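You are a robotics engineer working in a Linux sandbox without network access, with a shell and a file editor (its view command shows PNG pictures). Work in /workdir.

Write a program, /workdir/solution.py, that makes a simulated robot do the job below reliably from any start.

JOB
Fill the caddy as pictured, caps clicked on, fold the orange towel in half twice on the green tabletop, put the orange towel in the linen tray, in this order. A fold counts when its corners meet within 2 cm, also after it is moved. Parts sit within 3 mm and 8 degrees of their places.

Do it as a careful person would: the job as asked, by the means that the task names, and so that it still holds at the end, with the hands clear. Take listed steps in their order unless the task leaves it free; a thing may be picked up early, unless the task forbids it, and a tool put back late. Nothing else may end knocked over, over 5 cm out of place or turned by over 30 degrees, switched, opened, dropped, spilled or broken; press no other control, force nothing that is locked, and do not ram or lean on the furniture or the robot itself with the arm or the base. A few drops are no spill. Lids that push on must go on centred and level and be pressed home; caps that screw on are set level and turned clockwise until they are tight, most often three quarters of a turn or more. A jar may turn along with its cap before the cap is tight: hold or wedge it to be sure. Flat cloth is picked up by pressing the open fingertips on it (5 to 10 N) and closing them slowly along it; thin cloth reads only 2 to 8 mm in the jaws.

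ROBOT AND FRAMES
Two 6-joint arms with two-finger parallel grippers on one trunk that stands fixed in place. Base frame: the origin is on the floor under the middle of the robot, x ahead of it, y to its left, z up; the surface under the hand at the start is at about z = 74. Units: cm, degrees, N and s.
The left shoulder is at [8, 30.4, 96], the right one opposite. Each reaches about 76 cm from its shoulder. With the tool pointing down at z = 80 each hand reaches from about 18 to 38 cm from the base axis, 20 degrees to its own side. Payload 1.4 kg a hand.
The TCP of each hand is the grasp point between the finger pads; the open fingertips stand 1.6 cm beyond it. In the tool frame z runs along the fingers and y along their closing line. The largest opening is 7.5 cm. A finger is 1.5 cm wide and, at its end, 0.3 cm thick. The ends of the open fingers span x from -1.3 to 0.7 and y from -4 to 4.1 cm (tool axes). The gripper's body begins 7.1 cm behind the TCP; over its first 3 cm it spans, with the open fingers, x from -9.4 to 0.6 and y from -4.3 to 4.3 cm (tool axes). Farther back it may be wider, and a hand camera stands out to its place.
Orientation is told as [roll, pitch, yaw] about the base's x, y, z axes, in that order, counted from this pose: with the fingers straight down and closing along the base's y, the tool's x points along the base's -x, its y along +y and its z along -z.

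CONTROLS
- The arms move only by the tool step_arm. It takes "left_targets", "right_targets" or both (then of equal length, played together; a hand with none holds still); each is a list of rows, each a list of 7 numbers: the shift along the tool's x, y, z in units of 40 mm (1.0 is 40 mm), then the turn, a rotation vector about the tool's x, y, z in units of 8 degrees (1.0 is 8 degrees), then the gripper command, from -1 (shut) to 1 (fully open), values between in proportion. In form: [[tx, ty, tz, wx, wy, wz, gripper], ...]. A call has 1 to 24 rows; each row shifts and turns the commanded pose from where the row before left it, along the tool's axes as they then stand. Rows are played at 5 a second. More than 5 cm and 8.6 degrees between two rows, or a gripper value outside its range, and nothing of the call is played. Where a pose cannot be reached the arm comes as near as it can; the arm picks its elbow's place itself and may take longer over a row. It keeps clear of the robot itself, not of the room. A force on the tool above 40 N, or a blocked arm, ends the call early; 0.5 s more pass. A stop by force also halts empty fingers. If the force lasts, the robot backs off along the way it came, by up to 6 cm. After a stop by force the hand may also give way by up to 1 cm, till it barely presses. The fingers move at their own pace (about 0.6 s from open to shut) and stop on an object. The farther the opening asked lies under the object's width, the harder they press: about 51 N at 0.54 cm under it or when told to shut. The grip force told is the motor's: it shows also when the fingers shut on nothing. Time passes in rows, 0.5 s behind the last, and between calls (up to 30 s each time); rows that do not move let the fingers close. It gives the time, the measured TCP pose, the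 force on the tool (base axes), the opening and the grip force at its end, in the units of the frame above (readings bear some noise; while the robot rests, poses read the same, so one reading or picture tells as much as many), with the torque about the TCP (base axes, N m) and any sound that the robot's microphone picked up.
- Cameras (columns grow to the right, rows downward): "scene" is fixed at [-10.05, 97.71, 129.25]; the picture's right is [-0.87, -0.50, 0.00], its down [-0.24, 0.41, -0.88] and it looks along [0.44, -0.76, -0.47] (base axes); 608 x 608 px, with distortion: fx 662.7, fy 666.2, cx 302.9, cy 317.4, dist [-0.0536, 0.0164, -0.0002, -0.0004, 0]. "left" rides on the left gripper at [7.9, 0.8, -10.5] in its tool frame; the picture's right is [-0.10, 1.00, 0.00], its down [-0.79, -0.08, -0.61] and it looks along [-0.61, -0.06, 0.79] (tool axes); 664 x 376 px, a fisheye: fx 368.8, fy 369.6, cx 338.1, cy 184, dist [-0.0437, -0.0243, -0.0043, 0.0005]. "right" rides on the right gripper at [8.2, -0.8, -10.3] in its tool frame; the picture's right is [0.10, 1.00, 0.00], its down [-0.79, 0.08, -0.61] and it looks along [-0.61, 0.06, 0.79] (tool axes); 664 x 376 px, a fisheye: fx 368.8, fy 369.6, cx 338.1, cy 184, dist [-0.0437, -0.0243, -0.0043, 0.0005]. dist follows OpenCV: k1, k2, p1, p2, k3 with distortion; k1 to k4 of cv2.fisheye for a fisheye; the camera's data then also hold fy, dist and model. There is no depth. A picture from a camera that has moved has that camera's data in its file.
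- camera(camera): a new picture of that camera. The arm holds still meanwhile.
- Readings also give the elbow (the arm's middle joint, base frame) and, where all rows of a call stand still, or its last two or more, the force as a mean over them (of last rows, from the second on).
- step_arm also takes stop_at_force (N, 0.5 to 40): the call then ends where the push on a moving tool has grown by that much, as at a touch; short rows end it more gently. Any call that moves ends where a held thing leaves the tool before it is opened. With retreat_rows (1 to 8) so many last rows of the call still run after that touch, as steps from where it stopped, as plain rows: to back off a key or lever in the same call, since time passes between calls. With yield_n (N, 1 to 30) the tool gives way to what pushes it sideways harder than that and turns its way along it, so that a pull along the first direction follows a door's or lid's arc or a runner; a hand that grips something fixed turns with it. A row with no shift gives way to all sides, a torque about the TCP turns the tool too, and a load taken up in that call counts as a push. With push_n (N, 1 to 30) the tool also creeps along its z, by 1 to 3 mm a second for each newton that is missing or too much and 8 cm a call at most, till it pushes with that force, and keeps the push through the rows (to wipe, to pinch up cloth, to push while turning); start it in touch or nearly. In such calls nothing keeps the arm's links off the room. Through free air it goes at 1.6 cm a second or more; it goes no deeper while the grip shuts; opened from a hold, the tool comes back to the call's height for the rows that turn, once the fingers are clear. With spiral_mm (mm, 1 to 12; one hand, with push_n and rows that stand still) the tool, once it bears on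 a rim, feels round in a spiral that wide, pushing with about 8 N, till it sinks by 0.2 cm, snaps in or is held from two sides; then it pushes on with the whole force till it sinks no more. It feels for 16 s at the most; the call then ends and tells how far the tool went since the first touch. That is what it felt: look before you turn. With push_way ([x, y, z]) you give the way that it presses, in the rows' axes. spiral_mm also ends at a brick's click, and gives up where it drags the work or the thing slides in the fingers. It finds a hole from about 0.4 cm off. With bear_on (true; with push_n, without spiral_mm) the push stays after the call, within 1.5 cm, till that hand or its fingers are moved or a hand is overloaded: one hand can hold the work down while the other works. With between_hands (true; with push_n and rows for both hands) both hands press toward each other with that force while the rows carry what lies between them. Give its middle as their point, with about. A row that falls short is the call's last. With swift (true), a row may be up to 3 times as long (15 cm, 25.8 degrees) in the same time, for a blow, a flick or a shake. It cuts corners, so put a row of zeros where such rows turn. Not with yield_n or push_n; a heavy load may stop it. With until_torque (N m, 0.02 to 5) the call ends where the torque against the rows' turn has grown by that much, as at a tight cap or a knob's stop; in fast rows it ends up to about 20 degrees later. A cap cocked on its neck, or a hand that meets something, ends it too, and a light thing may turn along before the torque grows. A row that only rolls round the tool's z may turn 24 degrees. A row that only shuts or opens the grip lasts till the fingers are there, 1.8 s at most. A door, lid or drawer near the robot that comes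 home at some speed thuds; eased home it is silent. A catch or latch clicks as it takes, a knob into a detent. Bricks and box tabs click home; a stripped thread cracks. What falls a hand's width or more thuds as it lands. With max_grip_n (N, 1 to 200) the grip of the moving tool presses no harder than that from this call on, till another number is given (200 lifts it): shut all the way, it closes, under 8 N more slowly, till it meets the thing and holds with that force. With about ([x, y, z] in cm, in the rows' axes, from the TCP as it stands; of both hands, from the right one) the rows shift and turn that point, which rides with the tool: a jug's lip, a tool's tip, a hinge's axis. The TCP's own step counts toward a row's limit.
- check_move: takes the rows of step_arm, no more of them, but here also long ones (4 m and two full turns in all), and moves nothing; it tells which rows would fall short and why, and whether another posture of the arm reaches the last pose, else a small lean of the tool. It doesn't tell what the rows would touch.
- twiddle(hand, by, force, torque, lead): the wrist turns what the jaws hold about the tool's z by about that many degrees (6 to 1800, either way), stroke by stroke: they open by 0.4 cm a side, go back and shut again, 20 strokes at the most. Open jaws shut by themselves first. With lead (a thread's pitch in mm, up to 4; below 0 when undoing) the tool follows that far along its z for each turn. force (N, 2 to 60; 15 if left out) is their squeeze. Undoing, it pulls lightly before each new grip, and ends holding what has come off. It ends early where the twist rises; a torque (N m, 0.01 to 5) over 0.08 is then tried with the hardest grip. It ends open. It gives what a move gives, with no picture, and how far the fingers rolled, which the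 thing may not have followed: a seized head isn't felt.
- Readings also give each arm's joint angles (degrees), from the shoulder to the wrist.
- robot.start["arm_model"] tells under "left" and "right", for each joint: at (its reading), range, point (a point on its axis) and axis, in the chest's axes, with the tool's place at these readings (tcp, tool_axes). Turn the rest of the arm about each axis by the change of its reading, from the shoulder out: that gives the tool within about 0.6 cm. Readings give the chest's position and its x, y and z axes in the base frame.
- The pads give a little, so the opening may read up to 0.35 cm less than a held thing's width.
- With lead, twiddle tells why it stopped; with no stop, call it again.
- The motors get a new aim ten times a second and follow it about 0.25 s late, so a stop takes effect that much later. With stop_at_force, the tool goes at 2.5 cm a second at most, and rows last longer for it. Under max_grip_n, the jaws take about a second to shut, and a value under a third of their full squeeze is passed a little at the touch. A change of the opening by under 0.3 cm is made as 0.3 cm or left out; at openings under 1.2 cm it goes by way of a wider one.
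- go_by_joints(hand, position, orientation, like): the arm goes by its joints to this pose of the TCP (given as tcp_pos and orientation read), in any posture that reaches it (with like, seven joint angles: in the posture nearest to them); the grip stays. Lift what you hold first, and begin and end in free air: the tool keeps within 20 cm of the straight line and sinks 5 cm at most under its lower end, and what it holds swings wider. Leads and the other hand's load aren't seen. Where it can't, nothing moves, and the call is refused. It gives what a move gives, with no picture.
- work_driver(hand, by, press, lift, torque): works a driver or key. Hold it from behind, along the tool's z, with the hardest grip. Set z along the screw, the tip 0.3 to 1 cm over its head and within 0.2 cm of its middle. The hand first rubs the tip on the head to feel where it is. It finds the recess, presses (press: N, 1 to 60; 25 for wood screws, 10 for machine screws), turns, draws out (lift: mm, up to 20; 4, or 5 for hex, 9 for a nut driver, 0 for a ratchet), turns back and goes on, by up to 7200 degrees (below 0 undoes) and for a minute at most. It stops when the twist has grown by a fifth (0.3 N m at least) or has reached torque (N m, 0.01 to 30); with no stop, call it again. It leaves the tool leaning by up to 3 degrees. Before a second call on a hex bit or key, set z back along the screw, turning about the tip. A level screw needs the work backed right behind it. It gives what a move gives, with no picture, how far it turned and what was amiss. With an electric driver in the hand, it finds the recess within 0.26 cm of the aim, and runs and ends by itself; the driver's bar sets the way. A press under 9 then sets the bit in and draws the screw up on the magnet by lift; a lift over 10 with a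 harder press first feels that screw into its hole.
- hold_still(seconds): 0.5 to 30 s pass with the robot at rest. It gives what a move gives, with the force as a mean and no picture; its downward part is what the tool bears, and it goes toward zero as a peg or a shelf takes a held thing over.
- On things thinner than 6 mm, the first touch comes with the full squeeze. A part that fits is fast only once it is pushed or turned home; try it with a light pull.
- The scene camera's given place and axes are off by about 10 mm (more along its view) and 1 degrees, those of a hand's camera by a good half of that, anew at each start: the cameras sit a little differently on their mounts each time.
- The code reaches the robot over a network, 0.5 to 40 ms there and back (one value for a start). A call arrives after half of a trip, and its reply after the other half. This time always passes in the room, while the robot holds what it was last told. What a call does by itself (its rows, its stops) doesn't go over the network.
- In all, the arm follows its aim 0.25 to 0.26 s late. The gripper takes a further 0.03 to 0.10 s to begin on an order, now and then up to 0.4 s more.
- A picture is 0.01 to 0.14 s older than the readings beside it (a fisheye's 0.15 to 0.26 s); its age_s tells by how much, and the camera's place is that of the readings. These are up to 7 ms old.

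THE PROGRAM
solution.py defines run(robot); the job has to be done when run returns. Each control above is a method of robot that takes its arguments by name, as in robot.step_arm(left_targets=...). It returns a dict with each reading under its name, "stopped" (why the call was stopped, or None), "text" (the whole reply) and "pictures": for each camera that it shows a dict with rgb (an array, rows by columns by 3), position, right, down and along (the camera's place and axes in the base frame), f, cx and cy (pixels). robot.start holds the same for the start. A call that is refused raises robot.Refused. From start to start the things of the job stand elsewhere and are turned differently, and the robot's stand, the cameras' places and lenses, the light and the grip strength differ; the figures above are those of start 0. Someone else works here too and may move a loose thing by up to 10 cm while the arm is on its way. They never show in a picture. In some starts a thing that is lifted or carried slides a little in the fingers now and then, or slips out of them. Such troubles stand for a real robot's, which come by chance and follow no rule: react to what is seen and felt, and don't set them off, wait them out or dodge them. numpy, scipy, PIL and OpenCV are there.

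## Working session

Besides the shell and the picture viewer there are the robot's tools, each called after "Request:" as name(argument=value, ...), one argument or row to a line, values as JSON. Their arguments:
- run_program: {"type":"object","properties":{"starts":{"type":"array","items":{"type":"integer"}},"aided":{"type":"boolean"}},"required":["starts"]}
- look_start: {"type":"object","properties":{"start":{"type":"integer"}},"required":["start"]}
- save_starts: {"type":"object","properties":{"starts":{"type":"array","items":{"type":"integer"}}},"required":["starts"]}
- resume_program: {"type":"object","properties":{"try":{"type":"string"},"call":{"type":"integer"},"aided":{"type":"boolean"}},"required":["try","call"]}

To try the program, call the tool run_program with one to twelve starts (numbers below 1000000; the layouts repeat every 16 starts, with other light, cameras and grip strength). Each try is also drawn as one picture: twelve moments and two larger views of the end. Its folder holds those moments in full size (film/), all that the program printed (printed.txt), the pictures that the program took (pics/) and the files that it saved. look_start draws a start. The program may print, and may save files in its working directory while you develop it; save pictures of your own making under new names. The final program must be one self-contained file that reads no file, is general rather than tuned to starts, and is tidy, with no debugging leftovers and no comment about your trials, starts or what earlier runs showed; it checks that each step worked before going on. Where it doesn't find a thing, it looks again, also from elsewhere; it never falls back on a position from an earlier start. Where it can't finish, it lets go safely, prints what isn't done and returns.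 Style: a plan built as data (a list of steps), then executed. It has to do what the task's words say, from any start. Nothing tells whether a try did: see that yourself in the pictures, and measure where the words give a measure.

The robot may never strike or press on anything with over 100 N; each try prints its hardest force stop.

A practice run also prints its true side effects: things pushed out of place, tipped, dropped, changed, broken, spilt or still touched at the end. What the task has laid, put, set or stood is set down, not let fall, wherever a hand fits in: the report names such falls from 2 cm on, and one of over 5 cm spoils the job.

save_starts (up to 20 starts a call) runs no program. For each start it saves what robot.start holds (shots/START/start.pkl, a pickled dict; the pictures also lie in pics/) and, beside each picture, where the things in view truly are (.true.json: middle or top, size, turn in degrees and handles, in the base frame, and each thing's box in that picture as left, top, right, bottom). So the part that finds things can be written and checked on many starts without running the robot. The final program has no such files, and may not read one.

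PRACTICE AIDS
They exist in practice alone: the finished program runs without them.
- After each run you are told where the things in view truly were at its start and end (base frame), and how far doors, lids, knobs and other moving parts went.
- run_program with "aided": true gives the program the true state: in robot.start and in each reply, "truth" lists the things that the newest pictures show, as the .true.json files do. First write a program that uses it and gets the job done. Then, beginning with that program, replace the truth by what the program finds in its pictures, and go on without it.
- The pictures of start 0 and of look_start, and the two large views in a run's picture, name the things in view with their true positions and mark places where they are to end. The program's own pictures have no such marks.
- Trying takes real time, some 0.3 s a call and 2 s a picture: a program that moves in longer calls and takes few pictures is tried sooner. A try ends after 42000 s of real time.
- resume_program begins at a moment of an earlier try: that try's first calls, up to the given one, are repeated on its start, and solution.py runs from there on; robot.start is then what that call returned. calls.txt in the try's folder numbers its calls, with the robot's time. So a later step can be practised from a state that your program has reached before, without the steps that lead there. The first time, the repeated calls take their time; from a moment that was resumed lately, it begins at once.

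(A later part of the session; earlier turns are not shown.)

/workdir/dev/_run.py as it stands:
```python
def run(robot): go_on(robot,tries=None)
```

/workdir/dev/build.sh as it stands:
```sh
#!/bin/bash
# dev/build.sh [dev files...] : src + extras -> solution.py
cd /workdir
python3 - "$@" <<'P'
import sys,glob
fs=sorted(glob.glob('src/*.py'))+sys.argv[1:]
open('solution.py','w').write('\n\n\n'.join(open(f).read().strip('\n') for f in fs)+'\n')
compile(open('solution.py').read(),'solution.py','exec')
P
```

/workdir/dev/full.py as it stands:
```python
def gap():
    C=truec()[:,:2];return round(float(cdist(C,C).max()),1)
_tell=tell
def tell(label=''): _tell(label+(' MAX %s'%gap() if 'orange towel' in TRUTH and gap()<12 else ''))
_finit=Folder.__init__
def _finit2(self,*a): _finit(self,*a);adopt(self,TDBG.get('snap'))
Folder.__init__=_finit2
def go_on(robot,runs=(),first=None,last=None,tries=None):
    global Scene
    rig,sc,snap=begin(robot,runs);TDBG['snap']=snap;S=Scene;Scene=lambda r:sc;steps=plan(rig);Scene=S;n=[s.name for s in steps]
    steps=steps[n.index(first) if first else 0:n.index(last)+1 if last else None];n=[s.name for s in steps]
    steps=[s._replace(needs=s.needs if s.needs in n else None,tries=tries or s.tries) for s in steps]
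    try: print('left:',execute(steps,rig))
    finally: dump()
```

```bash
cd /workdir && ls && wc -l src/*.py && cat dev/clean.sh && cat dev/fb.sh
```

```text
dev
pics
runs
shots
solution.py
src
start0
truth_all.py
v
   138 src/10_geometry.py
   351 src/20_arm.py
   310 src/30_vision.py
   105 src/35_things.py
   287 src/40_scene.py
   161 src/50_reach.py
   378 src/60_parts.py
   198 src/70_cloth.py
   147 src/75_hands.py
    50 src/78_bench.py
   562 src/80_towel.py
    68 src/90_plan.py
  2755 total
#!/bin/bash
# the final program: src without the logging
cd /workdir
python3 - <<'P'
import glob,re,ast
s='\n\n\n'.join(open(f).read().strip('\n') for f in sorted(glob.glob('src/*.py')))+'\n'
s=''.join(l for l in s.splitlines(True) if not re.match(r'\s*(note|shot|tell)\(',l) and not l.rstrip().endswith('#D'))
t=ast.parse(s);open('solution.py','w').write(s);open('dev/clean.py','w').write(s)
assert not re.search(r'\b(note|shot|tell)\(|TRUTH|__import__',s)
defs=[n.name for n in ast.walk(t) if isinstance(n,(ast.FunctionDef,ast.ClassDef))]+[x.id for n in t.body if isinstance(n,ast.Assign) for g in n.targets for x in ast.walk(g) if isinstance(x,ast.Name)]
print(len(s.splitlines()),'lines; unused:',[d for d in defs if len(re.findall(r'\b'+d+r'\b',s))<2],'long:',[i+1 for i,l in enumerate(s.splitlines()) if len(l)>140])
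P
#!/bin/bash
# fb.sh "args of go_on" : the whole program with logging
cd /workdir; echo "def run(robot): go_on(robot,$1)" > dev/_run.py; dev/build.sh dev/dbg.py dev/res.py dev/tdbg.py dev/full.py dev/_run.py
```

```bash
cd /workdir && cat src/35_things.py src/40_scene.py
```

```text
# ---------------------------------------------------------------- the things of the job

WHITE = (PALE, GREY)
METAL = (PALE, GREY, DARK, WOOD, OTHER, YELLOW)
FLOOR = 0.8
COLOURS = {"blue": BLUE, "green": GREEN, "pink": PINK}
RINGS = {"blue": (3.3, 7.19), "green": (3.3, 0.98), "pink": (3.3, -5.23)}
MUG_RING, SOAP_DISH, BRUSH_DISH, SLOT = (-3.0, 7.77), (-3.17, 1.63), (-3.17, -5.06), (3.23, -9.7)
COLLAR = 9.04


def bottle_shape(colour):
    return [turned([(1.85, 0), (1.89, 0.05), (1.89, 3.3)], [colour]),
            turned([(1.92, 3.3), (1.92, 7.08)], WHITE),
            turned([(1.89, 7.08), (1.89, 7.71), (1.31, 8.48)], [colour]),
            turned([(1.34, 8.8), (1.34, COLLAR)], [colour]),
            turned([(0.89, 8.48), (0.89, 10.04), (0.76, 10.2)], [colour])]


def cap_shape(colour):
    return [turned([(1.35, 0), (1.35, 1.87), (1.23, 2.0)], [colour])]


def ring_shape(colour, at=(0, 0)):
    return [turned([(2.365, FLOOR), (2.365, 3.37)], [colour], at)]


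def disc(radius, thickness, colours):
    """A coin about its middle, its faces looking along y."""
    angles = np.arange(24) * np.pi / 12
    return Piece([(radius * math.sin(a), y, radius * math.cos(a)) for a in angles
                  for y in (-thickness / 2, thickness / 2)], colours, 0.15)


@functools.lru_cache(maxsize=64)
def finger_shape(width):
    """Both fingers in the tool's frame."""
    shape = []
    for side in (1, -1):
        def level(z, front, back, thickness):
            return [(front, side * width / 2, z), (front, side * (width / 2 + thickness), z),
                    (back, side * width / 2, z), (back, side * (width / 2 + 0.15), z)]

        tip, knee, root = level(1.65, 0.47, -0.71, 0.28), level(-0.62, 0.45, -2.49, 0.69), level(-3, 0.45, -3.93, 1.61)
        shape += [Piece(tip + knee, [DARK, GREY], 0.15), Piece(knee + root, [DARK, GREY], 0.15),
                  Piece(level(-2.9, 0.55, -4.03, 1.7) + level(-7, 1, -9, 3), [])]
    return shape


MUG = [turned([(2.15, 0), (2.47, 6.95), (2.42, 7.0)], [YELLOW])]
SOAP = [block((3.4, 5.0, 2.17), 0, WHITE, rounding=0.51)]
BRISTLES = (2.2, 6.1, 1.35)
BRUSH = [block(BRISTLES, 1.15, []), block((2.4, 6.4, 1.2), 0, METAL + (ORANGE,), rounding=0.3)]
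ROUGH_BRUSH = [block((2.3, 6.2, 2.4), 0, METAL + (ORANGE,), rounding=0.3), block((1, 1, 0.5), 0.3, (WOOD, YELLOW))]
HOLDER_FOOT = 3.0
HOLDER = [block((2.7, 0.9, 2.4), 0.4, []), block((4.0, HOLDER_FOOT, 0.02), 0.38, METAL)]
ROUGH_HOLDER = [HOLDER[1], block((1.5, 0.1, 1.5), 1.2, (YELLOW, WOOD))]
EMPTY_HOLDER = [block((3.0, 0.9, 1.0), 0.4, []), HOLDER[1]]
COIN = [disc(1.3, 0.22, (YELLOW, WOOD, OTHER))]
CADDY = [block((12.37, 21.6, 0.585), FLOOR - 0.585, WHITE, rounding=0.29),
         turned([(2.65, FLOOR), (2.65, 2.37)], WHITE, MUG_RING),
         block((4.15, 5.7, 0.87), FLOOR, WHITE, SOAP_DISH),
         block((3.15, 7.15, 0.87), FLOOR, WHITE, BRUSH_DISH),
         block((3.45, 1.0, 1.22), FLOOR, WHITE, SLOT)]
CADDY += [ring_shape(COLOURS[name], at)[0] for name, at in RINGS.items()]
TRAY = [Piece([(x * (14 + r * math.cos(a)), y * (9 + r * math.sin(a)), z) for r, z in ((1.35, 0), (1.5, 4.4))
               for a in np.radians(range(0, 91, 22)) for x in (1, -1) for y in (1, -1)], [BLUE], 0.5)]
FURNITURE = [block((40, 90, 11), TABLE_Z, [], (-4.5, 0)), turned([(6, 85), (6, 104)], [], (7, 30.4)),
             turned([(6, 85), (6, 104)], [], (7, -30.4))]


class Thing:
    """Something to be found. It lies at a spot on the table, or rides on a holder: a hand or another thing."""

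    def __init__(self, name, shape, period=0, rough=None):
        self.name, self.shape, self.rough, self.period = name, shape, rough or shape, period
        self.spot, self.index, self.placed, self.misfits = None, None, False, 0
        self.holder, self.offset, self.seated, self.hints = None, None, False, []
        self.height, self.large = max(piece.high[2] for piece in shape), shape[0].radius > 10
        self.colours = functools.reduce(lambda a, b: a | b, [piece.colours for piece in shape + self.rough])

    @property
    def found(self):
        return self.holder.found if isinstance(self.holder, Thing) else self.placed

    def pose(self):
        return on_table(*self.spot) if self.holder is None else self.holder.pose() @ self.offset

    def put_on(self, holder, offset, seated=False):
        self.holder, self.offset, self.seated, self.placed, self.hints = holder, offset, seated, True, []

    def lose(self):
        self.hints = [vec(*self.pose()[:2, 3], 0)]
        self.holder, self.offset, self.seated, self.placed, self.misfits = None, None, False, False, 0


def job_things():
    things = [Thing("caddy", CADDY, 360)]
    things += [Thing(f"{name} bottle", bottle_shape(colour)) for name, colour in COLOURS.items()]
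    things += [Thing("mug", MUG)]
    things += [Thing(f"{name} cap", cap_shape(colour)) for name, colour in COLOURS.items()]
    things += [Thing("soap", SOAP, 180), Thing("brush", BRUSH, 180, ROUGH_BRUSH),
               Thing("coin holder", HOLDER, 180, ROUGH_HOLDER), Thing("coin", COIN, 180), Thing("tray", TRAY, 180)]
    things[-2].put_on(things[-3], pose((0, 0, 1.75)))
    return {thing.name: thing for thing in things}
# ---------------------------------------------------------------- where things are

def depth_in(region):
    """How far each cell of a map lies inside a region."""
    return ndimage.distance_transform_edt(region) - ndimage.distance_transform_edt(~region) + 0.5 - region


class Scene:
    """A Kalman filter over both arms' errors and the spots of the things on the table, and maps of the table and the towel."""

    MAP = lattice((0, 90), (-80, 80), (TABLE_Z, TABLE_Z), 1.0).reshape(161, 91, 3)

    def __init__(self, rig):
        self.rig, self.things = rig, job_things()
        self.caddy, self.tray = self.things["caddy"], self.things["tray"]
        self.bare, self.cloth, size = np.zeros(self.MAP.shape[:2], bool), np.full(self.MAP.shape[:2], 0.4), len(Arm.ERRORS)
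        self.mean = np.r_[Arm.ERRORS, Arm.ERRORS, np.zeros(3 * len(self.things))]
        self.cov = np.diag(np.r_[Arm.SPREADS, Arm.SPREADS, np.ones(3 * len(self.things))] ** 2)
        for i, arm in enumerate(rig.arms):
            arm.index, arm.errors = np.arange(size) + i * size, self.mean[i * size:(i + 1) * size]
        for i, thing in enumerate(self.things.values()):
            first = 2 * size + 3 * i
            thing.index, thing.spot = np.arange(3) + first, self.mean[first:first + 3]

    def look(self, arm):
        """A new picture from a hand's camera, with that hand's fingers masked."""
        view = View(self.rig.robot.camera(camera=arm.name)["pictures"][arm.name])
        local, kept = arm.index[15:], math.exp(-arm.travelled / 45)
        self.mean[local] *= kept
        self.cov[local] *= kept
        self.cov[:, local] *= kept
        self.cov[local, local] += (1 - kept ** 2) * Arm.SPREADS[15:] ** 2
        view.arm, view.pose, arm.travelled = arm, arm.camera(), 0.0
        fingers = finger_shape(round(max(arm.width, 0.0), 2))
        if arm.width > 3 and not self.held_by(arm):
            self.measure_fingers(view, fingers)
        robot = view.cover(fingers, arm.pose(), 5) | view.facing(FURNITURE[:1])
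        view.labels[robot & view.showing(1 << DARK | 1 << GREY)] = UNSEEN
        view.labels[view.cover(fingers, arm.pose(), 1)] = UNSEEN
        steep = np.linalg.norm(self.MAP - view.eye, axis=2) < 2 * (view.eye[2] - TABLE_Z)
        lying, shown = all(hand.width > 3 for hand in self.rig.arms), view.labels_at(view.project(self.MAP))
        plain = steep & view.showing(1 << TABLE | lying << ORANGE, shown)
        self.bare |= plain
        self.cloth += 0.4 * plain * ((shown == ORANGE) - self.cloth)
        return view

    def reader(self, values):
        """A function that reads a map at points."""
        return lambda points: ndimage.map_coordinates(values, np.moveaxis(points - self.MAP[0, 0], -1, 0)[1::-1], order=1, mode="nearest")

    def off_towel(self):
        """A function that tells how far points lie outside the towel."""
        covered = ndimage.binary_opening(self.cloth > 0.6, np.ones((4, 4)))
        return self.reader(depth_in(~covered) if covered.any() else np.full(covered.shape, 99.0))

    def room(self, without=None):
        """A function that tells how far points lie inside the bare table, with one thing thought away."""
        gaps = depth_in(ndimage.binary_fill_holes(ndimage.binary_opening(self.bare, np.ones((5, 5)))))
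        for thing in self.things.values():
            if thing.found and thing.holder is None and thing is not without:
                local = apply(inverse(thing.pose()), self.MAP.reshape(-1, 3))
                gaps = np.min([gaps] + [piece.gap(local - 9 * UP).reshape(gaps.shape) for piece in thing.shape[:2]], axis=0)
        return self.reader(gaps)

    def held_by(self, arm):
        return [thing for thing in self.things.values() if thing.holder is arm]

    def rates(self, view, where, index):
        """How the pose at which something appears in a picture changes with the state."""
        H, seen = np.zeros((6, len(self.mean))), where()
        for i in np.r_[view.arm.index, index].astype(int):
            self.mean[i] += 0.01
            H[:, i] = difference(view.pose @ inverse(view.arm.camera()) @ where(), seen) / 0.01
            self.mean[i] -= 0.01
        return H

    def correct(self, view, H, spread, step, information):
        """Take in a fitted pose, which lies a step from the expected one."""
        prior = np.linalg.inv(spread)
        gain = self.cov @ H.T @ prior
        self.mean += gain @ step
        self.cov -= gain @ (spread - np.linalg.inv(prior + information)) @ gain.T
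        view.pose = view.arm.camera()

    def measure_fingers(self, view, fingers):
        tool, H = view.arm.pose(), self.rates(view, view.arm.pose, [])
        spread = H @ self.cov @ H.T + np.linalg.inv(stiffness(0.12, 0.5))
        reach = 40 if spread[0, 0] > 0.1 else 10
        fit = fit_outline(view, fingers, tool, np.linalg.inv(spread), reach=reach, against_dark=True)
        if fit.good(35, 0.5):
            self.correct(view, H, spread, difference(fit.pose, tool), fit.information)

    def spread_of(self, view, thing):
        """The rates of a thing's apparent pose, and its covariance."""
        base = thing
        while isinstance(base.holder, Thing):
            base = base.holder
        H = self.rates(view, thing.pose, base.index)
        sight, size = thing.pose()[:3, 3] - view.eye, 2 * max(piece.radius for piece in thing.shape)
        noise = np.linalg.inv(stiffness(0.03, 0.25 + 5 / size) if base is thing else stiffness(0.15, 2.5))
        noise[:3, :3] += np.outer(sight, sight) * (0.004 + 0.001 * norm(sight) / size) ** 2
        return H, H @ self.cov @ H.T + noise

    def around(self, view, thing):
        """The other things that may hide a part of this one."""
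        middle = apply(thing.pose(), (0, 0, thing.height / 2))
        reach = max(piece.radius for piece in thing.shape) + 7
        return [(other.shape, other.pose()) for other in self.things.values() if other.found and other is not thing
                and norm(cross(other.pose()[:3, 3] - middle, unit(middle - view.eye))) < reach + 8 * other.large]

    def forget(self, thing, spot, shift=3.0, turn=15.0):
        """Start a thing's spot afresh."""
        thing.spot[:] = spot
        self.cov[thing.index] = self.cov[:, thing.index] = 0
        self.cov[thing.index, thing.index] = vec(shift, shift, turn) ** 2

    def measure(self, view, thing, start=None, share=0.6):
        """Fit a thing's outline from where it is expected, or from another start. Returns the fit, if it is sound."""
        expected = thing.pose()
        if not view.inside(view.project(apply(expected, (0, 0, thing.height / 2))), -25 - 20 * thing.height - 200 * thing.large):
            return None
        H, spread = self.spread_of(view, thing)
        prior, others = np.linalg.inv(spread), self.around(view, thing)
        fit = fit_outline(view, thing.shape, expected if start is None else start, prior, others,
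                          reach=10, centre=expected)
        step = difference(fit.pose, expected)
        inner = view.cover(thing.shape, fit.pose, -2) & (view.labels != UNSEEN)
        for shape, place in others:
            if norm(place[:3, 3] - view.eye) < norm(expected[:3, 3] - view.eye) + 4 and shape is not CADDY:
                inner &= ~view.cover(shape, place)
        filled = view.showing(thing.colours)[inner].sum() / max(inner.sum(), 1)
        enough = 0.4 * len(outline(view, thing.shape, fit.pose, others, whole=True)[0])
        surprise = step @ prior @ step
        glimpsed = start is None and thing.found and fit.good(30, 0.75) and surprise < 20
        if not (glimpsed or fit.good(max(12, min(enough, 110)), share)) or filled < 0.7 or surprise > 40:
            return None
        self.correct(view, H, spread, step, fit.information)
        return fit

    def find(self, view, thing, roam=0.0):
        """Look for a loose thing where it is expected, then round about. One that was moved gets a new spot."""
        doubt = 0.0
        if thing.found:
            doubt = math.sqrt(np.trace(self.spread_of(view, thing)[1][:2, :2]))
            if doubt < 1.2 and self.measure(view, thing, share=0.7):
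                return True
            centre, reach = thing.spot.copy(), max(roam, 1.5 + 3 * doubt)
        else:
            centre, reach = view.on_level(view.centre, TABLE_Z), 45.0
        old = self.mean.copy(), self.cov.copy()
        spots = self.candidates(view, thing, centre, reach)
        if doubt > 1.2 and thing.large:
            spots += sorted(centre + lattice((-6, 6), (-6, 6), (0, 0), 1.5), key=lambda spot: norm(spot - centre))
        for spot in spots:
            spot[2] = thing.spot[2] + wrap(spot[2] - thing.spot[2], thing.period or 1e-6)
            if thing.found and self.measure(view, thing, on_table(*spot)):
                return True
        for spot in spots if not thing.found or (roam and doubt < 1.2) else []:
            self.forget(thing, spot)
            if self.measure(view, thing, share=0.68):
                thing.put_on(None, None)
                return True
            self.mean[:], self.cov = old[0], old[1].copy()
        thing.hints += [] if thing.found else spots[:2]
        return False

    def in_plain_sight(self, view, thing):
        """Whether nearly all of a thing would show in a picture."""
        points = np.vstack([piece.corners[::5] for piece in thing.shape])
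        eye_level = norm(thing.pose()[:3, 3] - view.eye)
        mask = view.labels == UNSEEN
        for shape, place in self.around(view, thing):
            if norm(place[:3, 3] - view.eye) < eye_level + 3 and shape is not CADDY:
                mask = mask | view.cover(shape, place)
        pixels = view.project(apply(thing.pose(), points))
        hidden = view.sample(mask.astype(np.float32), pixels[None]).ravel() > 0
        return eye_level < 48 and (view.inside(pixels, 4) & ~hidden).mean() > 0.9

    def candidates(self, view, thing, centre, reach):
        if thing is self.tray:
            return search(view, TRAY, centre, reach, np.arange(-90, 90, 8), 0.9)
        if thing is not self.caddy:
            yaws = np.arange(0, thing.period or 1, 10)
            return [spot for spot in search(view, thing.rough, centre, reach, yaws) if self.may_lie_at(spot)]
        rings = [(vec(*RINGS[name]), spot[:2]) for name, colour in COLOURS.items()
                 for spot in search(view, ring_shape(colour), centre, reach + 8, [0], 0.4)]
        pairs = []
        for (a, seen_a), (b, seen_b) in itertools.combinations(rings, 2):
            if norm(a - b) > 1 and abs(norm(seen_a - seen_b) / norm(a - b) - 1) < 0.17:
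                yaw = bearing(seen_a - seen_b) - bearing(a - b)
                pairs.append((-norm(a - b), vec(*((seen_a + seen_b) / 2 - turn_z(yaw)[:2, :2] @ (a + b) / 2), yaw)))
        return [spot for _, spot in sorted(pairs, key=lambda pair: pair[0])][:5]

    def may_lie_at(self, spot):
        """Loose things lie between the robot and the picture board, whose drawings are not to be taken for them."""
        x, y, _ = apply(inverse(self.caddy.pose()), (*spot[:2], TABLE_Z))
        return self.caddy.found and spot[0] > 12 and -34 < x < 8.5 and -50 < y < 30

    def update(self, view, wanted=None):
        """Find or refresh the loose things in a picture: the large ones, then with those masked the small ones."""
        seen, things = set(), list(self.things.values())
        for group in [things[:5]] + [[thing] for thing in things[5:]]:
            for thing in group:
                if thing.holder is None and thing.name != "coin" and (thing is not self.tray or view.arm is self.rig.right):
                    if self.follow(view, thing, thing is wanted):
                        seen.add(thing)
                elif thing.seated and thing.name.endswith("bottle") and self.measure(view, thing, share=0.7):
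                    seen.add(thing)
            for thing in group:
                if thing.found:
                    self.mask(view, thing)
        return seen

    def follow(self, view, thing, wanted):
        """Find a loose thing. It is given up where the table is bare, or where its outline keeps failing to fit."""
        due = thing.found and self.in_plain_sight(view, thing)
        seen = self.find(view, thing, 14.0 if due or wanted else 0.0)
        thing.misfits = 0 if seen else thing.misfits + due
        if due and not seen and (self.shows_table(view, thing) or (thing.misfits >= 3 and (wanted or thing.height < 4))):
            thing.lose()
        return seen

    def mask(self, view, thing):
        """Blank a thing out of a picture, but for what stands before it."""
        T, own = thing.pose(), np.zeros(view.labels.shape, bool)
        for colours in {piece.colours for piece in thing.shape}:
            own |= view.cover([piece for piece in thing.shape if piece.colours == colours], T, 2) & view.showing(colours or thing.colours)
        for shape, place in self.around(view, thing):
            if norm(place[:3, 3] - view.eye) < norm(T[:3, 3] - view.eye) + 6 * (thing is self.caddy) and shape is not CADDY:
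                own &= ~view.cover(shape, place, 3)
        view.labels[own] = UNSEEN

    def glance(self):
        """Take hints of where missing things may be from the room's camera."""
        view = View(self.rig.robot.camera(camera="scene")["pictures"]["scene"])
        for thing in self.things.values():
            if thing.found:
                self.mask(view, thing)
        for thing in self.things.values():
            if not thing.found and thing.holder is None and thing is not self.tray:
                thing.hints += self.candidates(view, thing, vec(40, 25), 45.0)[:2]

    def shows_table(self, view, thing):
        """Whether there is bare table where a thing should surely be."""
        sure = np.trace(self.spread_of(view, thing)[1][:2, :2]) < 0.5
        return sure and (view.labels[view.cover(thing.shape, thing.pose())] == TABLE).mean() > 0.7

    def refit(self, view, thing, about, prior):
        """The pose of a thing that may be off the table, fitted about one of its points, or None."""
        others, expected = self.around(view, thing), thing.pose()
        if thing.name == "soap":
            view = copy.copy(view)
            white = view.cover(CADDY, self.caddy.pose(), 3) & view.showing(self.things["soap"].colours)
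            beside = white & ~view.cover(thing.shape, expected, 10)
            if beside.sum() > 300:
                plain = white & (cv2.blur(view.creamy, (3, 3)) < np.median(view.creamy[beside]) + 0.2)
                view.labels = np.where(plain, OTHER, view.labels)
            others = [([piece.painted(OTHER) for piece in shape] if shape is CADDY else shape, T) for shape, T in others]
        shape = [piece.moved(-about) for piece in thing.shape]
        if thing.name == "brush":
            shape[1] = shape[1].painted(WOOD, YELLOW, ORANGE, OTHER)
        for reach in (12, 30):
            fit = fit_outline(view, shape, expected @ pose(about), prior, others, reach=reach)
            if fit.good(12, 0.55):
                return fit.pose @ pose(-about)
        return None

    def measure_held(self, view, thing):
        """Refit how a thing sits in the fingers. Returns whether it showed."""
        tool = view.arm.pose()
        axes = np.kron(np.eye(2), tool[:3, :3])
        prior = axes @ stiffness((0.3, 0.1, 0.3), (1.5, 4, 0.7 if thing.period else 2)) @ axes.T
        seen = self.refit(view, thing, apply(inverse(thing.offset), PAD), prior)
        if seen is not None:
            thing.offset = inverse(tool) @ seen
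        return seen is not None

    def measure_seated(self, view, thing):
        """Refit how a thing sits on another. Returns whether it showed."""
        if thing.name == "brush":
            wood = view.showing(1 << WOOD | 1 << YELLOW | 1 << ORANGE)
            inside, around = (wood & view.cover(thing.shape[1:], thing.pose(), grow) for grow in (3, 25))
            return inside.sum() > max(150, 0.9 * around.sum())
        seen = self.refit(view, thing, vec(0, 0, thing.height / 2), stiffness(0.25, 5))
        if seen is not None:
            thing.offset = inverse(thing.holder.pose()) @ seen
        return seen is not None
```

```bash
cd /workdir && cat src/60_parts.py
```

```text
# ---------------------------------------------------------------- filling the caddy

SURVEY = [(36, 28, 96, 0, 0), (22, 46, 98, 0, 0), (23, 14, 98, 0, 0), (30, 40, 98, 0, 80), (30, 22, 98, 0, -70),
          (40, 50, 96, -10, 0), (42, 8, 96, -10, 0), (28, 22, 98, 0, 95), (24, 54, 98, 5, 35), (26, 4, 96, 0, -30)]
PARK = {"left": (30, 44, 99, -10, 0), "right": (28, -42, 99, -10, 0)}
LIFT, LOW_LIFT = 3.0, 1.2
PECKS = [0, -0.1, 0.1, 0, -0.22, 0.22, 0]

# The toe's way in: how far it is drawn past its place, how far it dips under the rim, and the share of the lean.
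TOE_FIRST = [(-0.38, 0.1, 1), (-0.33, 0.4, 1), (-0.1, 0.45, 1), (0.13, 0.48, 1), (0.33, 0.5, 1),
             (0.33, 0.55, 0.75), (0.28, 0.62, 0.5), (0.22, 0.7, 0.25), (0.15, 0.82, 0)]

# A seat: what goes in, onto what and where, how it is taken, how far below the rim it ends, the point of its
# bottom that goes in first, the lean (degrees about x and y) that makes that point the lowest, the way it is
# then drawn against the wall, and whether it clicks.
Seat = namedtuple("Seat", "thing base at grip depth toe lean draw clicks", defaults=((0, 0, 0),) * 3 + (False,))


def station(x, y, z, pitch, yaw):
    return pose((x, y, z), tool_axes(0, pitch, yaw))


def park(rig, arm):
    """Take a hand out of the way, and aim it afresh, since its aim drifts over many rows."""
    place = station(*PARK[arm.name])
    if arm.adrift or arm.opening < WIDEST or norm(difference(arm.pose(), place)[:3]) > 2:
        rig.travel(arm, place, 93.0, WIDEST)
        arm.adrift = True
        rig.settle(arm)


def clicked(sounds):
    return "snap" in sounds or "click" in sounds


class Filler:
    """Takes the loose parts with the left hand and seats them."""

    def __init__(self, rig, scene):
        self.rig, self.scene, self.arm = rig, scene, rig.left
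        self.seat = self.thing = self.base = self.hold = self.home = self.holder_was = None

    def begin(self):
        park(self.rig, self.rig.right)
        self.survey()

    def finish(self):
        for arm in self.rig.arms:
            park(self.rig, arm)

    def look(self, wanted=None):
        view = self.scene.look(self.arm)
        for thing in self.scene.held_by(self.arm):
            if not self.is_holding():
                raise Trouble(f"the {thing.name} has left the fingers")
            self.scene.measure_held(view, thing)
        return self.scene.update(view, wanted)

    def is_holding(self):
        return max(0.07, self.hold.width - 0.6) < self.arm.width < self.hold.width + 0.14

    def survey(self, wanted=None, least=3):
        """Look over the table from one place after another, and closely at each hint, until the things are found."""
        scene, arm = self.scene, self.arm
        places = [station(*place) for place in SURVEY if arm.reaches(station(*place))]
        for count in range(24):
            missing = [thing for thing in wanted or scene.things.values() if not thing.found and thing is not scene.tray]
            if count >= least and not missing:
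                return
            if count == max(least, 1):
                scene.glance()
            hinted = [thing.holder or thing for thing in missing if (thing.holder or thing).hints]
            if count >= least and hinted and count % 3 < 2:
                spot = hinted[0].hints.pop(0)
                hinted[0].hints = [other for other in hinted[0].hints if norm((other - spot)[:2]) > 3]
                try:
                    place = vantage(scene, arm, vec(*spot[:2], TABLE_Z + hinted[0].height / 2), CRUISE + 2, -15)
                except Trouble:
                    continue
            elif places:
                place = places.pop(0)
            else:
                continue
            self.rig.travel(arm, place, 93.0, WIDEST)
            self.look()

    def fill(self, seat):
        """Seat a part, starting over when it was moved, has slipped or does not go in."""
        self.seat, self.thing, self.base = seat, self.scene.things[seat.thing], self.scene.things[seat.base]
        if self.base is not self.scene.caddy and not self.base.seated:
            raise Trouble(f"the {self.base.name} is not in its place")
        tried, staged = [], False
        for _ in range(12):
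            self.survey([self.thing, self.base], 0)
            if not (self.thing.found and self.base.found):
                raise Trouble(f"the {self.thing.name} is not to be found")
            try:
                rim = seat.depth * UP
                ways_in = [pose(rim + 3 * UP), self.leant(rim + UP, 1), self.leant(rim - 0.5 * UP, 1)]
                hold = choose_hold(self.scene, self.arm, self.thing, seat.grip, self.base,
                                   self.base.pose() @ pose(seat.at), ways_in, tried)
                if hold is None or (hold.cost > 3.0 and not staged):
                    staged = True
                    self.stage(tried)
                    continue
                self.take(hold, tried)
                self.bring()
                self.insert()
                fast = seat.clicks and self.press()
                self.release(self.base, pose(seat.at))
                self.check(fast)
                return
            except Trouble as trouble:
                print(f"{self.thing.name}: {trouble}")
                self.recover()
        raise Trouble(f"the {self.thing.name} would not go into its place")

    def stage(self, tried):
        """Move a thing that no one grip can take to its seat to where it is easier to get at."""
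        spots = free_spots(self.scene, self.thing)[::3]
        self.carry([on_table(*spot[:2], yaw) for spot, yaw in zip(spots, (0, 30, -30, 60, -60, 0))], tried)

    def carry(self, places, tried, lift=LIFT):
        """Set the thing down at one of some places, if possible one with a clear way to it, and return that place."""
        holds = [choose_hold(self.scene, self.arm, self.thing, self.seat.grip, self.scene.caddy, place, [pose(4 * UP)], tried)
                 for place in places]
        ways = [(hold, place) for hold, place in zip(holds, places) if hold]
        if not ways:
            raise Trouble("the hand has no room to take it")
        clear = ((hold, place) for hold, place in ways if self.low_way(self.thing.pose() @ hold.pick, place @ hold.place))
        hold, place = next(clear, ways[0])
        self.take(hold, tried, lift)
        self.home = None, None, place @ pose(R=self.upright())
        self.set_down()
        tried.clear()
        return place

    def low_way(self, start, end):
        """A clear way for the hand and the thing, low over the table: straight, or round the caddy's front. Or None."""
        room, height = self.scene.room(self.thing), end[2, 3] + LOW_LIFT
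        start, end = (shifted(T, max(0.0, height - T[2, 3]) * UP) for T in (start, end))
        for ahead in range(52, 26, -3):
            bends = [start, *(shifted(T, (min(0.0, ahead - T[0, 3]), 0, 0)) for T in (start, end)), end]
            way = [blend(a, b, share) for a, b in zip(bends, bends[1:]) for share in np.linspace(0, 1, 1 + steps_between(a, b, 1.5))]
            gaps = room(np.array(way)[:, :3, 3])
            if (gaps.min() > np.clip(min(gaps[0], gaps[-1]) - 0.3, 2.7, 3.8) and self.arm.reaches(*way, margin=1.0)
                    and all(clearance(self.scene, T, 4.0, (self.thing,)) > 1.0 for T in way)):
                return way
        return None

    def shift_holder(self, places):
        """Stand the coin's holder at one of some places, and see that it is there."""
        self.seat, self.thing, self.base = ASIDE, self.scene.things[ASIDE.thing], self.scene.caddy
        tried = []
        for _ in range(6):
            self.survey([self.thing], 0)
            if not self.thing.found:
                break
            try:
                goal = self.carry(places, tried, LOW_LIFT)[:3, 3]
                self.rig.travel(self.arm, vantage(self.scene, self.arm, goal, CRUISE - 2), CRUISE - 2, WIDEST)
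                if self.spots(self.thing) and norm(self.thing.pose()[:3, 3] - goal) < 2:
                    return
            except Trouble as trouble:
                print(f"{self.thing.name}: {trouble}")
                self.recover()
        raise Trouble(f"the {self.thing.name} could not be moved")

    def make_room(self, needed):
        """Stand the coin's holder aside if it is near some points of the table."""
        holder = self.scene.things[ASIDE.thing]
        if self.scene.things["coin"].holder is not holder:
            holder.shape = holder.rough = EMPTY_HOLDER
        self.survey([holder], 0)
        if holder.found and np.linalg.norm(needed - holder.pose()[:3, 3], axis=1).min() < 7:
            self.holder_was = holder.pose() if self.holder_was is None else self.holder_was
            self.shift_holder(out_of_the_way(self.scene, holder, needed))

    def put_back(self):
        if self.holder_was is not None:
            park(self.rig, self.rig.right)
            self.shift_holder([self.holder_was])

    def take(self, hold, tried, lift=LIFT):
        """Close in on the thing, looking at each stage, grip it and lift it."""
        rig, scene, arm, thing, grip = self.rig, self.scene, self.arm, self.thing, self.seat.grip
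        self.hold = hold
        planned = thing.pose()
        tried.append((planned @ hold.pick)[:3, :3])
        _, pitch, yaw = tool_angles(tried[-1])
        rig.travel(arm, vantage(scene, arm, apply(planned, (0, 0, thing.height / 2)), CRUISE, pitch, yaw), CRUISE, WIDEST)
        for stage, rise in enumerate((thing.height - grip.height + 2.2, 0.0, 0.0)):
            if not self.spots(thing) and (not thing.found or (stage == 0 and len(tried) < 3)):
                raise Trouble("it does not show where it was")
            drift = difference(thing.pose(), planned)
            if norm(drift[:3]) > 1.2 or norm(drift[3:]) > 0.2:
                tried.clear()
                raise Trouble("it has been moved")
            target = shifted(thing.pose() @ hold.pick, rise * UP)
            if stage == 0:
                rig.travel(arm, target, CRUISE, hold.opening)
            elif stage == 1:
                rig.move(arm, target, 1.0, rest=2)
            else:
                rig.trim(arm, target, within=0.12)
                rig.trim(arm, target, within=0.3)
        rig.set_jaws([arm], 0.0, rest=5, max_grip_n=grip.force)
        note("took", arm.width, vec(*hold.gaps, hold.cost), tool_angles(arm.pose()[:3, :3]), tool_angles((self.base.pose() @ hold.place)[:3, :3]), apply(inverse(arm.pose()), thing.pose()[:3, 3]) - inverse(hold.pick)[:3, 3])
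        if not self.is_holding():
            if thing.holder is None:
                scene.forget(thing, thing.spot.copy(), 0.4, 4.0)
            raise Trouble("the fingers missed it")
        self.home = thing.holder, thing.offset, thing.pose()
        offset = inverse(arm.pose()) @ thing.pose()
        if thing.period:
            across = max((sign * axis for axis in offset[:3, :2].T for sign in (1, -1)), key=lambda axis: axis[1])
            offset = nudged(offset, np.r_[0, 0, 0, cross(across, vec(0, 1, 0))])
        offset[1, 3] -= apply(offset, (0, 0, grip.height))[1]
        thing.put_on(arm, offset)
        rig.move(arm, shifted(arm.pose(), lift * UP), 1.0, rest=2)
        self.look()

    def spots(self, thing):
        """Look, and tell whether the thing showed."""
        if thing.holder is None or thing.holder.name == "coin holder":
            return (thing.holder or thing) in self.look(thing.holder or thing)
        view = self.scene.look(self.arm)
        unmasked = view.copy()
        self.scene.update(view)
        unmasked.pose = view.pose
        return self.scene.measure_seated(unmasked, thing)

    def carrying_level(self):
        return max(CRUISE, CRUISE - 2.5 + self.arm.pose()[2, 3] - self.thing.pose()[2, 3])

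    def leant(self, shift, leaning):
        """The thing's pose in its seat's frame, for a shift of its toe and a share of its lean."""
        return pose(vec(*self.seat.toe) + shift, rot(np.radians(self.seat.lean) * leaning)) @ pose(-vec(*self.seat.toe))

    def upright(self):
        """How the thing will be turned in its seat."""
        R = (self.hold.place @ inverse(self.hold.pick))[:3, :3]
        return R if self.thing.name == "coin" else turn_z(bearing(R[:, 0]))

    def hand_for(self, shift, leaning=0.0):
        seated = self.base.pose() @ pose(self.seat.at) @ self.leant(shift, leaning) @ pose(R=self.upright())
        return seated @ inverse(self.thing.offset)

    def foot(self):
        """Where the thing is, from its seat."""
        return apply(inverse(self.base.pose()), self.thing.pose()[:3, 3]) - self.seat.at

    def lower(self, shift, leaning=0.0, step=0.4, rest=0):
        self.rig.creep(self.arm, self.hand_for(shift, leaning), self.thing.offset[:3, 3], step, rest=rest)

    def bring(self):
        over = self.rig.raised(self.arm, self.hand_for((0, 0, self.seat.depth + 3.0)), TABLE_Z)
        self.rig.travel(self.arm, over, self.carrying_level())
        self.look(self.scene.caddy)

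    def insert(self):
        """Lower the thing into its seat. It goes in toe first, is drawn against the wall and stood up.

        Where it meets the rim, lift it, look again and try a little aside. A touch from below turns the wrist
        forward, so what is not drawn in is offered a little short.
        """
        arm, rim, way = self.arm, self.seat.depth * UP, vec(*self.seat.draw)
        probe, short = max(-0.1, self.seat.depth - 1.5) * UP, 0.0 if way.any() else -0.2
        for peck in PECKS:
            aside = vec(short, peck, 0)
            start = aside - 0.38 * way + rim
            self.lower(start + UP, 1, 0.7, rest=2)
            self.look()
            self.lower(start + 0.35 * UP, 1)
            if way.any():
                poses = [self.hand_for(aside + slide * way + rim - dip * UP, lean) for slide, dip, lean in TOE_FIRST]
                self.rig.play({arm: arm.along(poses + [self.hand_for(aside + 0.08 * way + probe)])}, rest=2)
            else:
                self.rig.trim(arm, self.hand_for(start + 0.15 * UP), self.thing.offset[:3, 3], 0.16)
                self.lower(aside + probe, step=0.3, rest=2)
            self.look()
            x, y, z = self.foot()
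            note("peck", aside, "seen", self.foot(), round(tilt_of(self.thing.pose()), 1), arm.force)
            sunk, tilt = self.seat.depth - z, tilt_of(self.thing.pose() @ pose(R=self.upright().T))
            if abs(y) < 0.4 and (sunk > 0.9 or (sunk > 0.42 and abs(x) < 0.48 and tilt < 4)):
                if probe[2] > 0:
                    self.lower(vec(x, y, -0.1))
                return
            short = float(np.clip(short - 0.15 * np.sign(x) * (abs(x) > 0.45), -0.5, 0.2))
            self.lower(aside + rim + 1.8 * UP, step=0.8)
        raise Trouble("it does not go in")

    def press(self):
        """Press straight down, harder and harder. Returns whether it clicked."""
        rig, arm = self.rig, self.arm
        rig.heard, rest = "", arm.here
        rig.set_jaws([arm], 0.0, max_grip_n=45)
        try:
            for push in (8, 14, 20, 25, 30, 34):
                rig.play({arm: [rest] * 2}, push=-push * UP, rest=2)
                note("press", push, self.foot(), arm.force, rig.heard)
                if clicked(rig.heard):
                    break
            rig.play({arm: [rest] * 3})
        except Stopped as stop:
            print(f"{self.thing.name}: {stop}")
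        return clicked(rig.heard)

    def release(self, holder, offset):
        self.thing.put_on(holder, offset)
        self.rig.set_jaws([self.arm], min(WIDEST, self.arm.width + 0.7), rest=3)
        self.rig.rise(self.arm, max(CRUISE, self.arm.pose()[2, 3] + 5))

    def check(self, fast):
        """See that the thing sits in its place. One that lies on the rim stays known as it lies there."""
        thing = self.thing
        middle = apply(thing.pose(), (0, 0, thing.height / 2))
        for pitch, yaw in ((-15, 0), (-10, -45), (-10, 45)):
            self.rig.travel(self.arm, vantage(self.scene, self.arm, middle, CRUISE, pitch, yaw), CRUISE, WIDEST)
            if self.spots(thing):
                x, y, z = self.foot()
                note("check", self.foot(), round(tilt_of(thing.pose()), 1), thing.offset[:3, 0], fast)
                astray = math.hypot(x, y) > 0.35 + 0.3 * self.seat.depth or z > 0.2 + 0.23 * self.seat.depth
                if not fast and (astray or tilt_of(thing.pose()) > 6):
                    raise Trouble("it sits askew")
                break
        else:
            if not fast:
                raise Trouble("it does not show in its place")
        if self.seat.clicks and not fast:
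            raise Trouble("it has not clicked")
        thing.put_on(self.base, pose(self.seat.at), seated=True)

    def set_down(self):
        """Put what the hand holds where it is at home."""
        rig, arm, thing = self.rig, self.arm, self.thing
        holder, offset, place = self.home
        try:
            goal = place @ inverse(thing.offset)
            way = self.low_way(arm.pose(), goal)
            if way and not arm.adrift:
                rig.play({arm: arm.along(way)}, rest=2)
            else:
                rig.travel(arm, shifted(goal, 4 * UP), self.carrying_level())
            self.scene.measure_held(self.scene.look(arm), thing)
            rig.move(arm, shifted(place @ inverse(thing.offset), -0.15 * UP), 0.5, rest=1)
        except Trouble as trouble:
            print(f"{thing.name}: {trouble}")
        if holder is None:
            self.scene.forget(thing, (*thing.pose()[:2, 3], bearing(thing.pose()[:3, 0])), 0.4, 4.0)
        self.release(holder, offset)

    def recover(self):
        """Leave the hand empty and high. What it still holds is set down where it came from."""
        rig, arm, thing = self.rig, self.arm, self.thing
        if self.scene.held_by(arm) and self.is_holding():
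            self.set_down()
            return
        if self.scene.held_by(arm):
            thing.lose()
        rig.set_jaws([arm], max(arm.width, self.hold.opening) if self.hold else WIDEST)
        rig.rise(arm, CRUISE)


BOTTLE_GRIP = Grip(6.6, PAD, {None: 3.8}, 20, 1.2, -10)
CAP_GRIP = Grip(1.3, PAD, {None: 2.7}, 25, 1.0, -10)
ASIDE = Seat("coin holder", None, None, Grip(0.85, PAD, {0: HOLDER_FOOT}, 20, 2.0, -5), 0.0)
SEATS = [*(Seat(f"{name} bottle", "caddy", (*at, FLOOR), BOTTLE_GRIP, 2.57, (-1.89, 0, 0), (0, -9, 0), (-1, 0, 0))
           for name, at in RINGS.items()),
         *(Seat(f"{name} cap", f"{name} bottle", (0, 0, COLLAR), CAP_GRIP, 1.16, (-0.95, 0, 0), (0, -9, 0), (1, 0, 0), True)
           for name in RINGS),
         Seat("soap", "caddy", (*SOAP_DISH, FLOOR), Grip(2.3, PAD, {0: 5.0, 90: 3.5}, 15, 1.0, -28, -25), 0.87,
              (-1.7, 2.5, 0), (-8, -12.5, 0), (-1, 0.7, 0)),
         Seat("brush", "caddy", (*BRUSH_DISH, FLOOR), Grip(2.3, PAD, {0: 6.4, 90: 2.4}, 15, 1.0, -28, -25), 0.87,
              (-1.2, 3.2, 0), (-6.3, -17, 0), (-1, 0.7, 0)),
         Seat("mug", "caddy", (*MUG_RING, FLOOR), Grip(5.6, PAD, {None: 4.85}, 12, 1.2, -20), 1.57,
              (-2.15, 0, 0), (0, -7, 0), (-1, 0, 0)),
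         Seat("coin", "caddy", (*SLOT, FLOOR + 1.3), Grip(0.0, PAD + (0.4, 0, 1.05), {0: 0.2}, 15, 1.0, -15), 1.22)]
```

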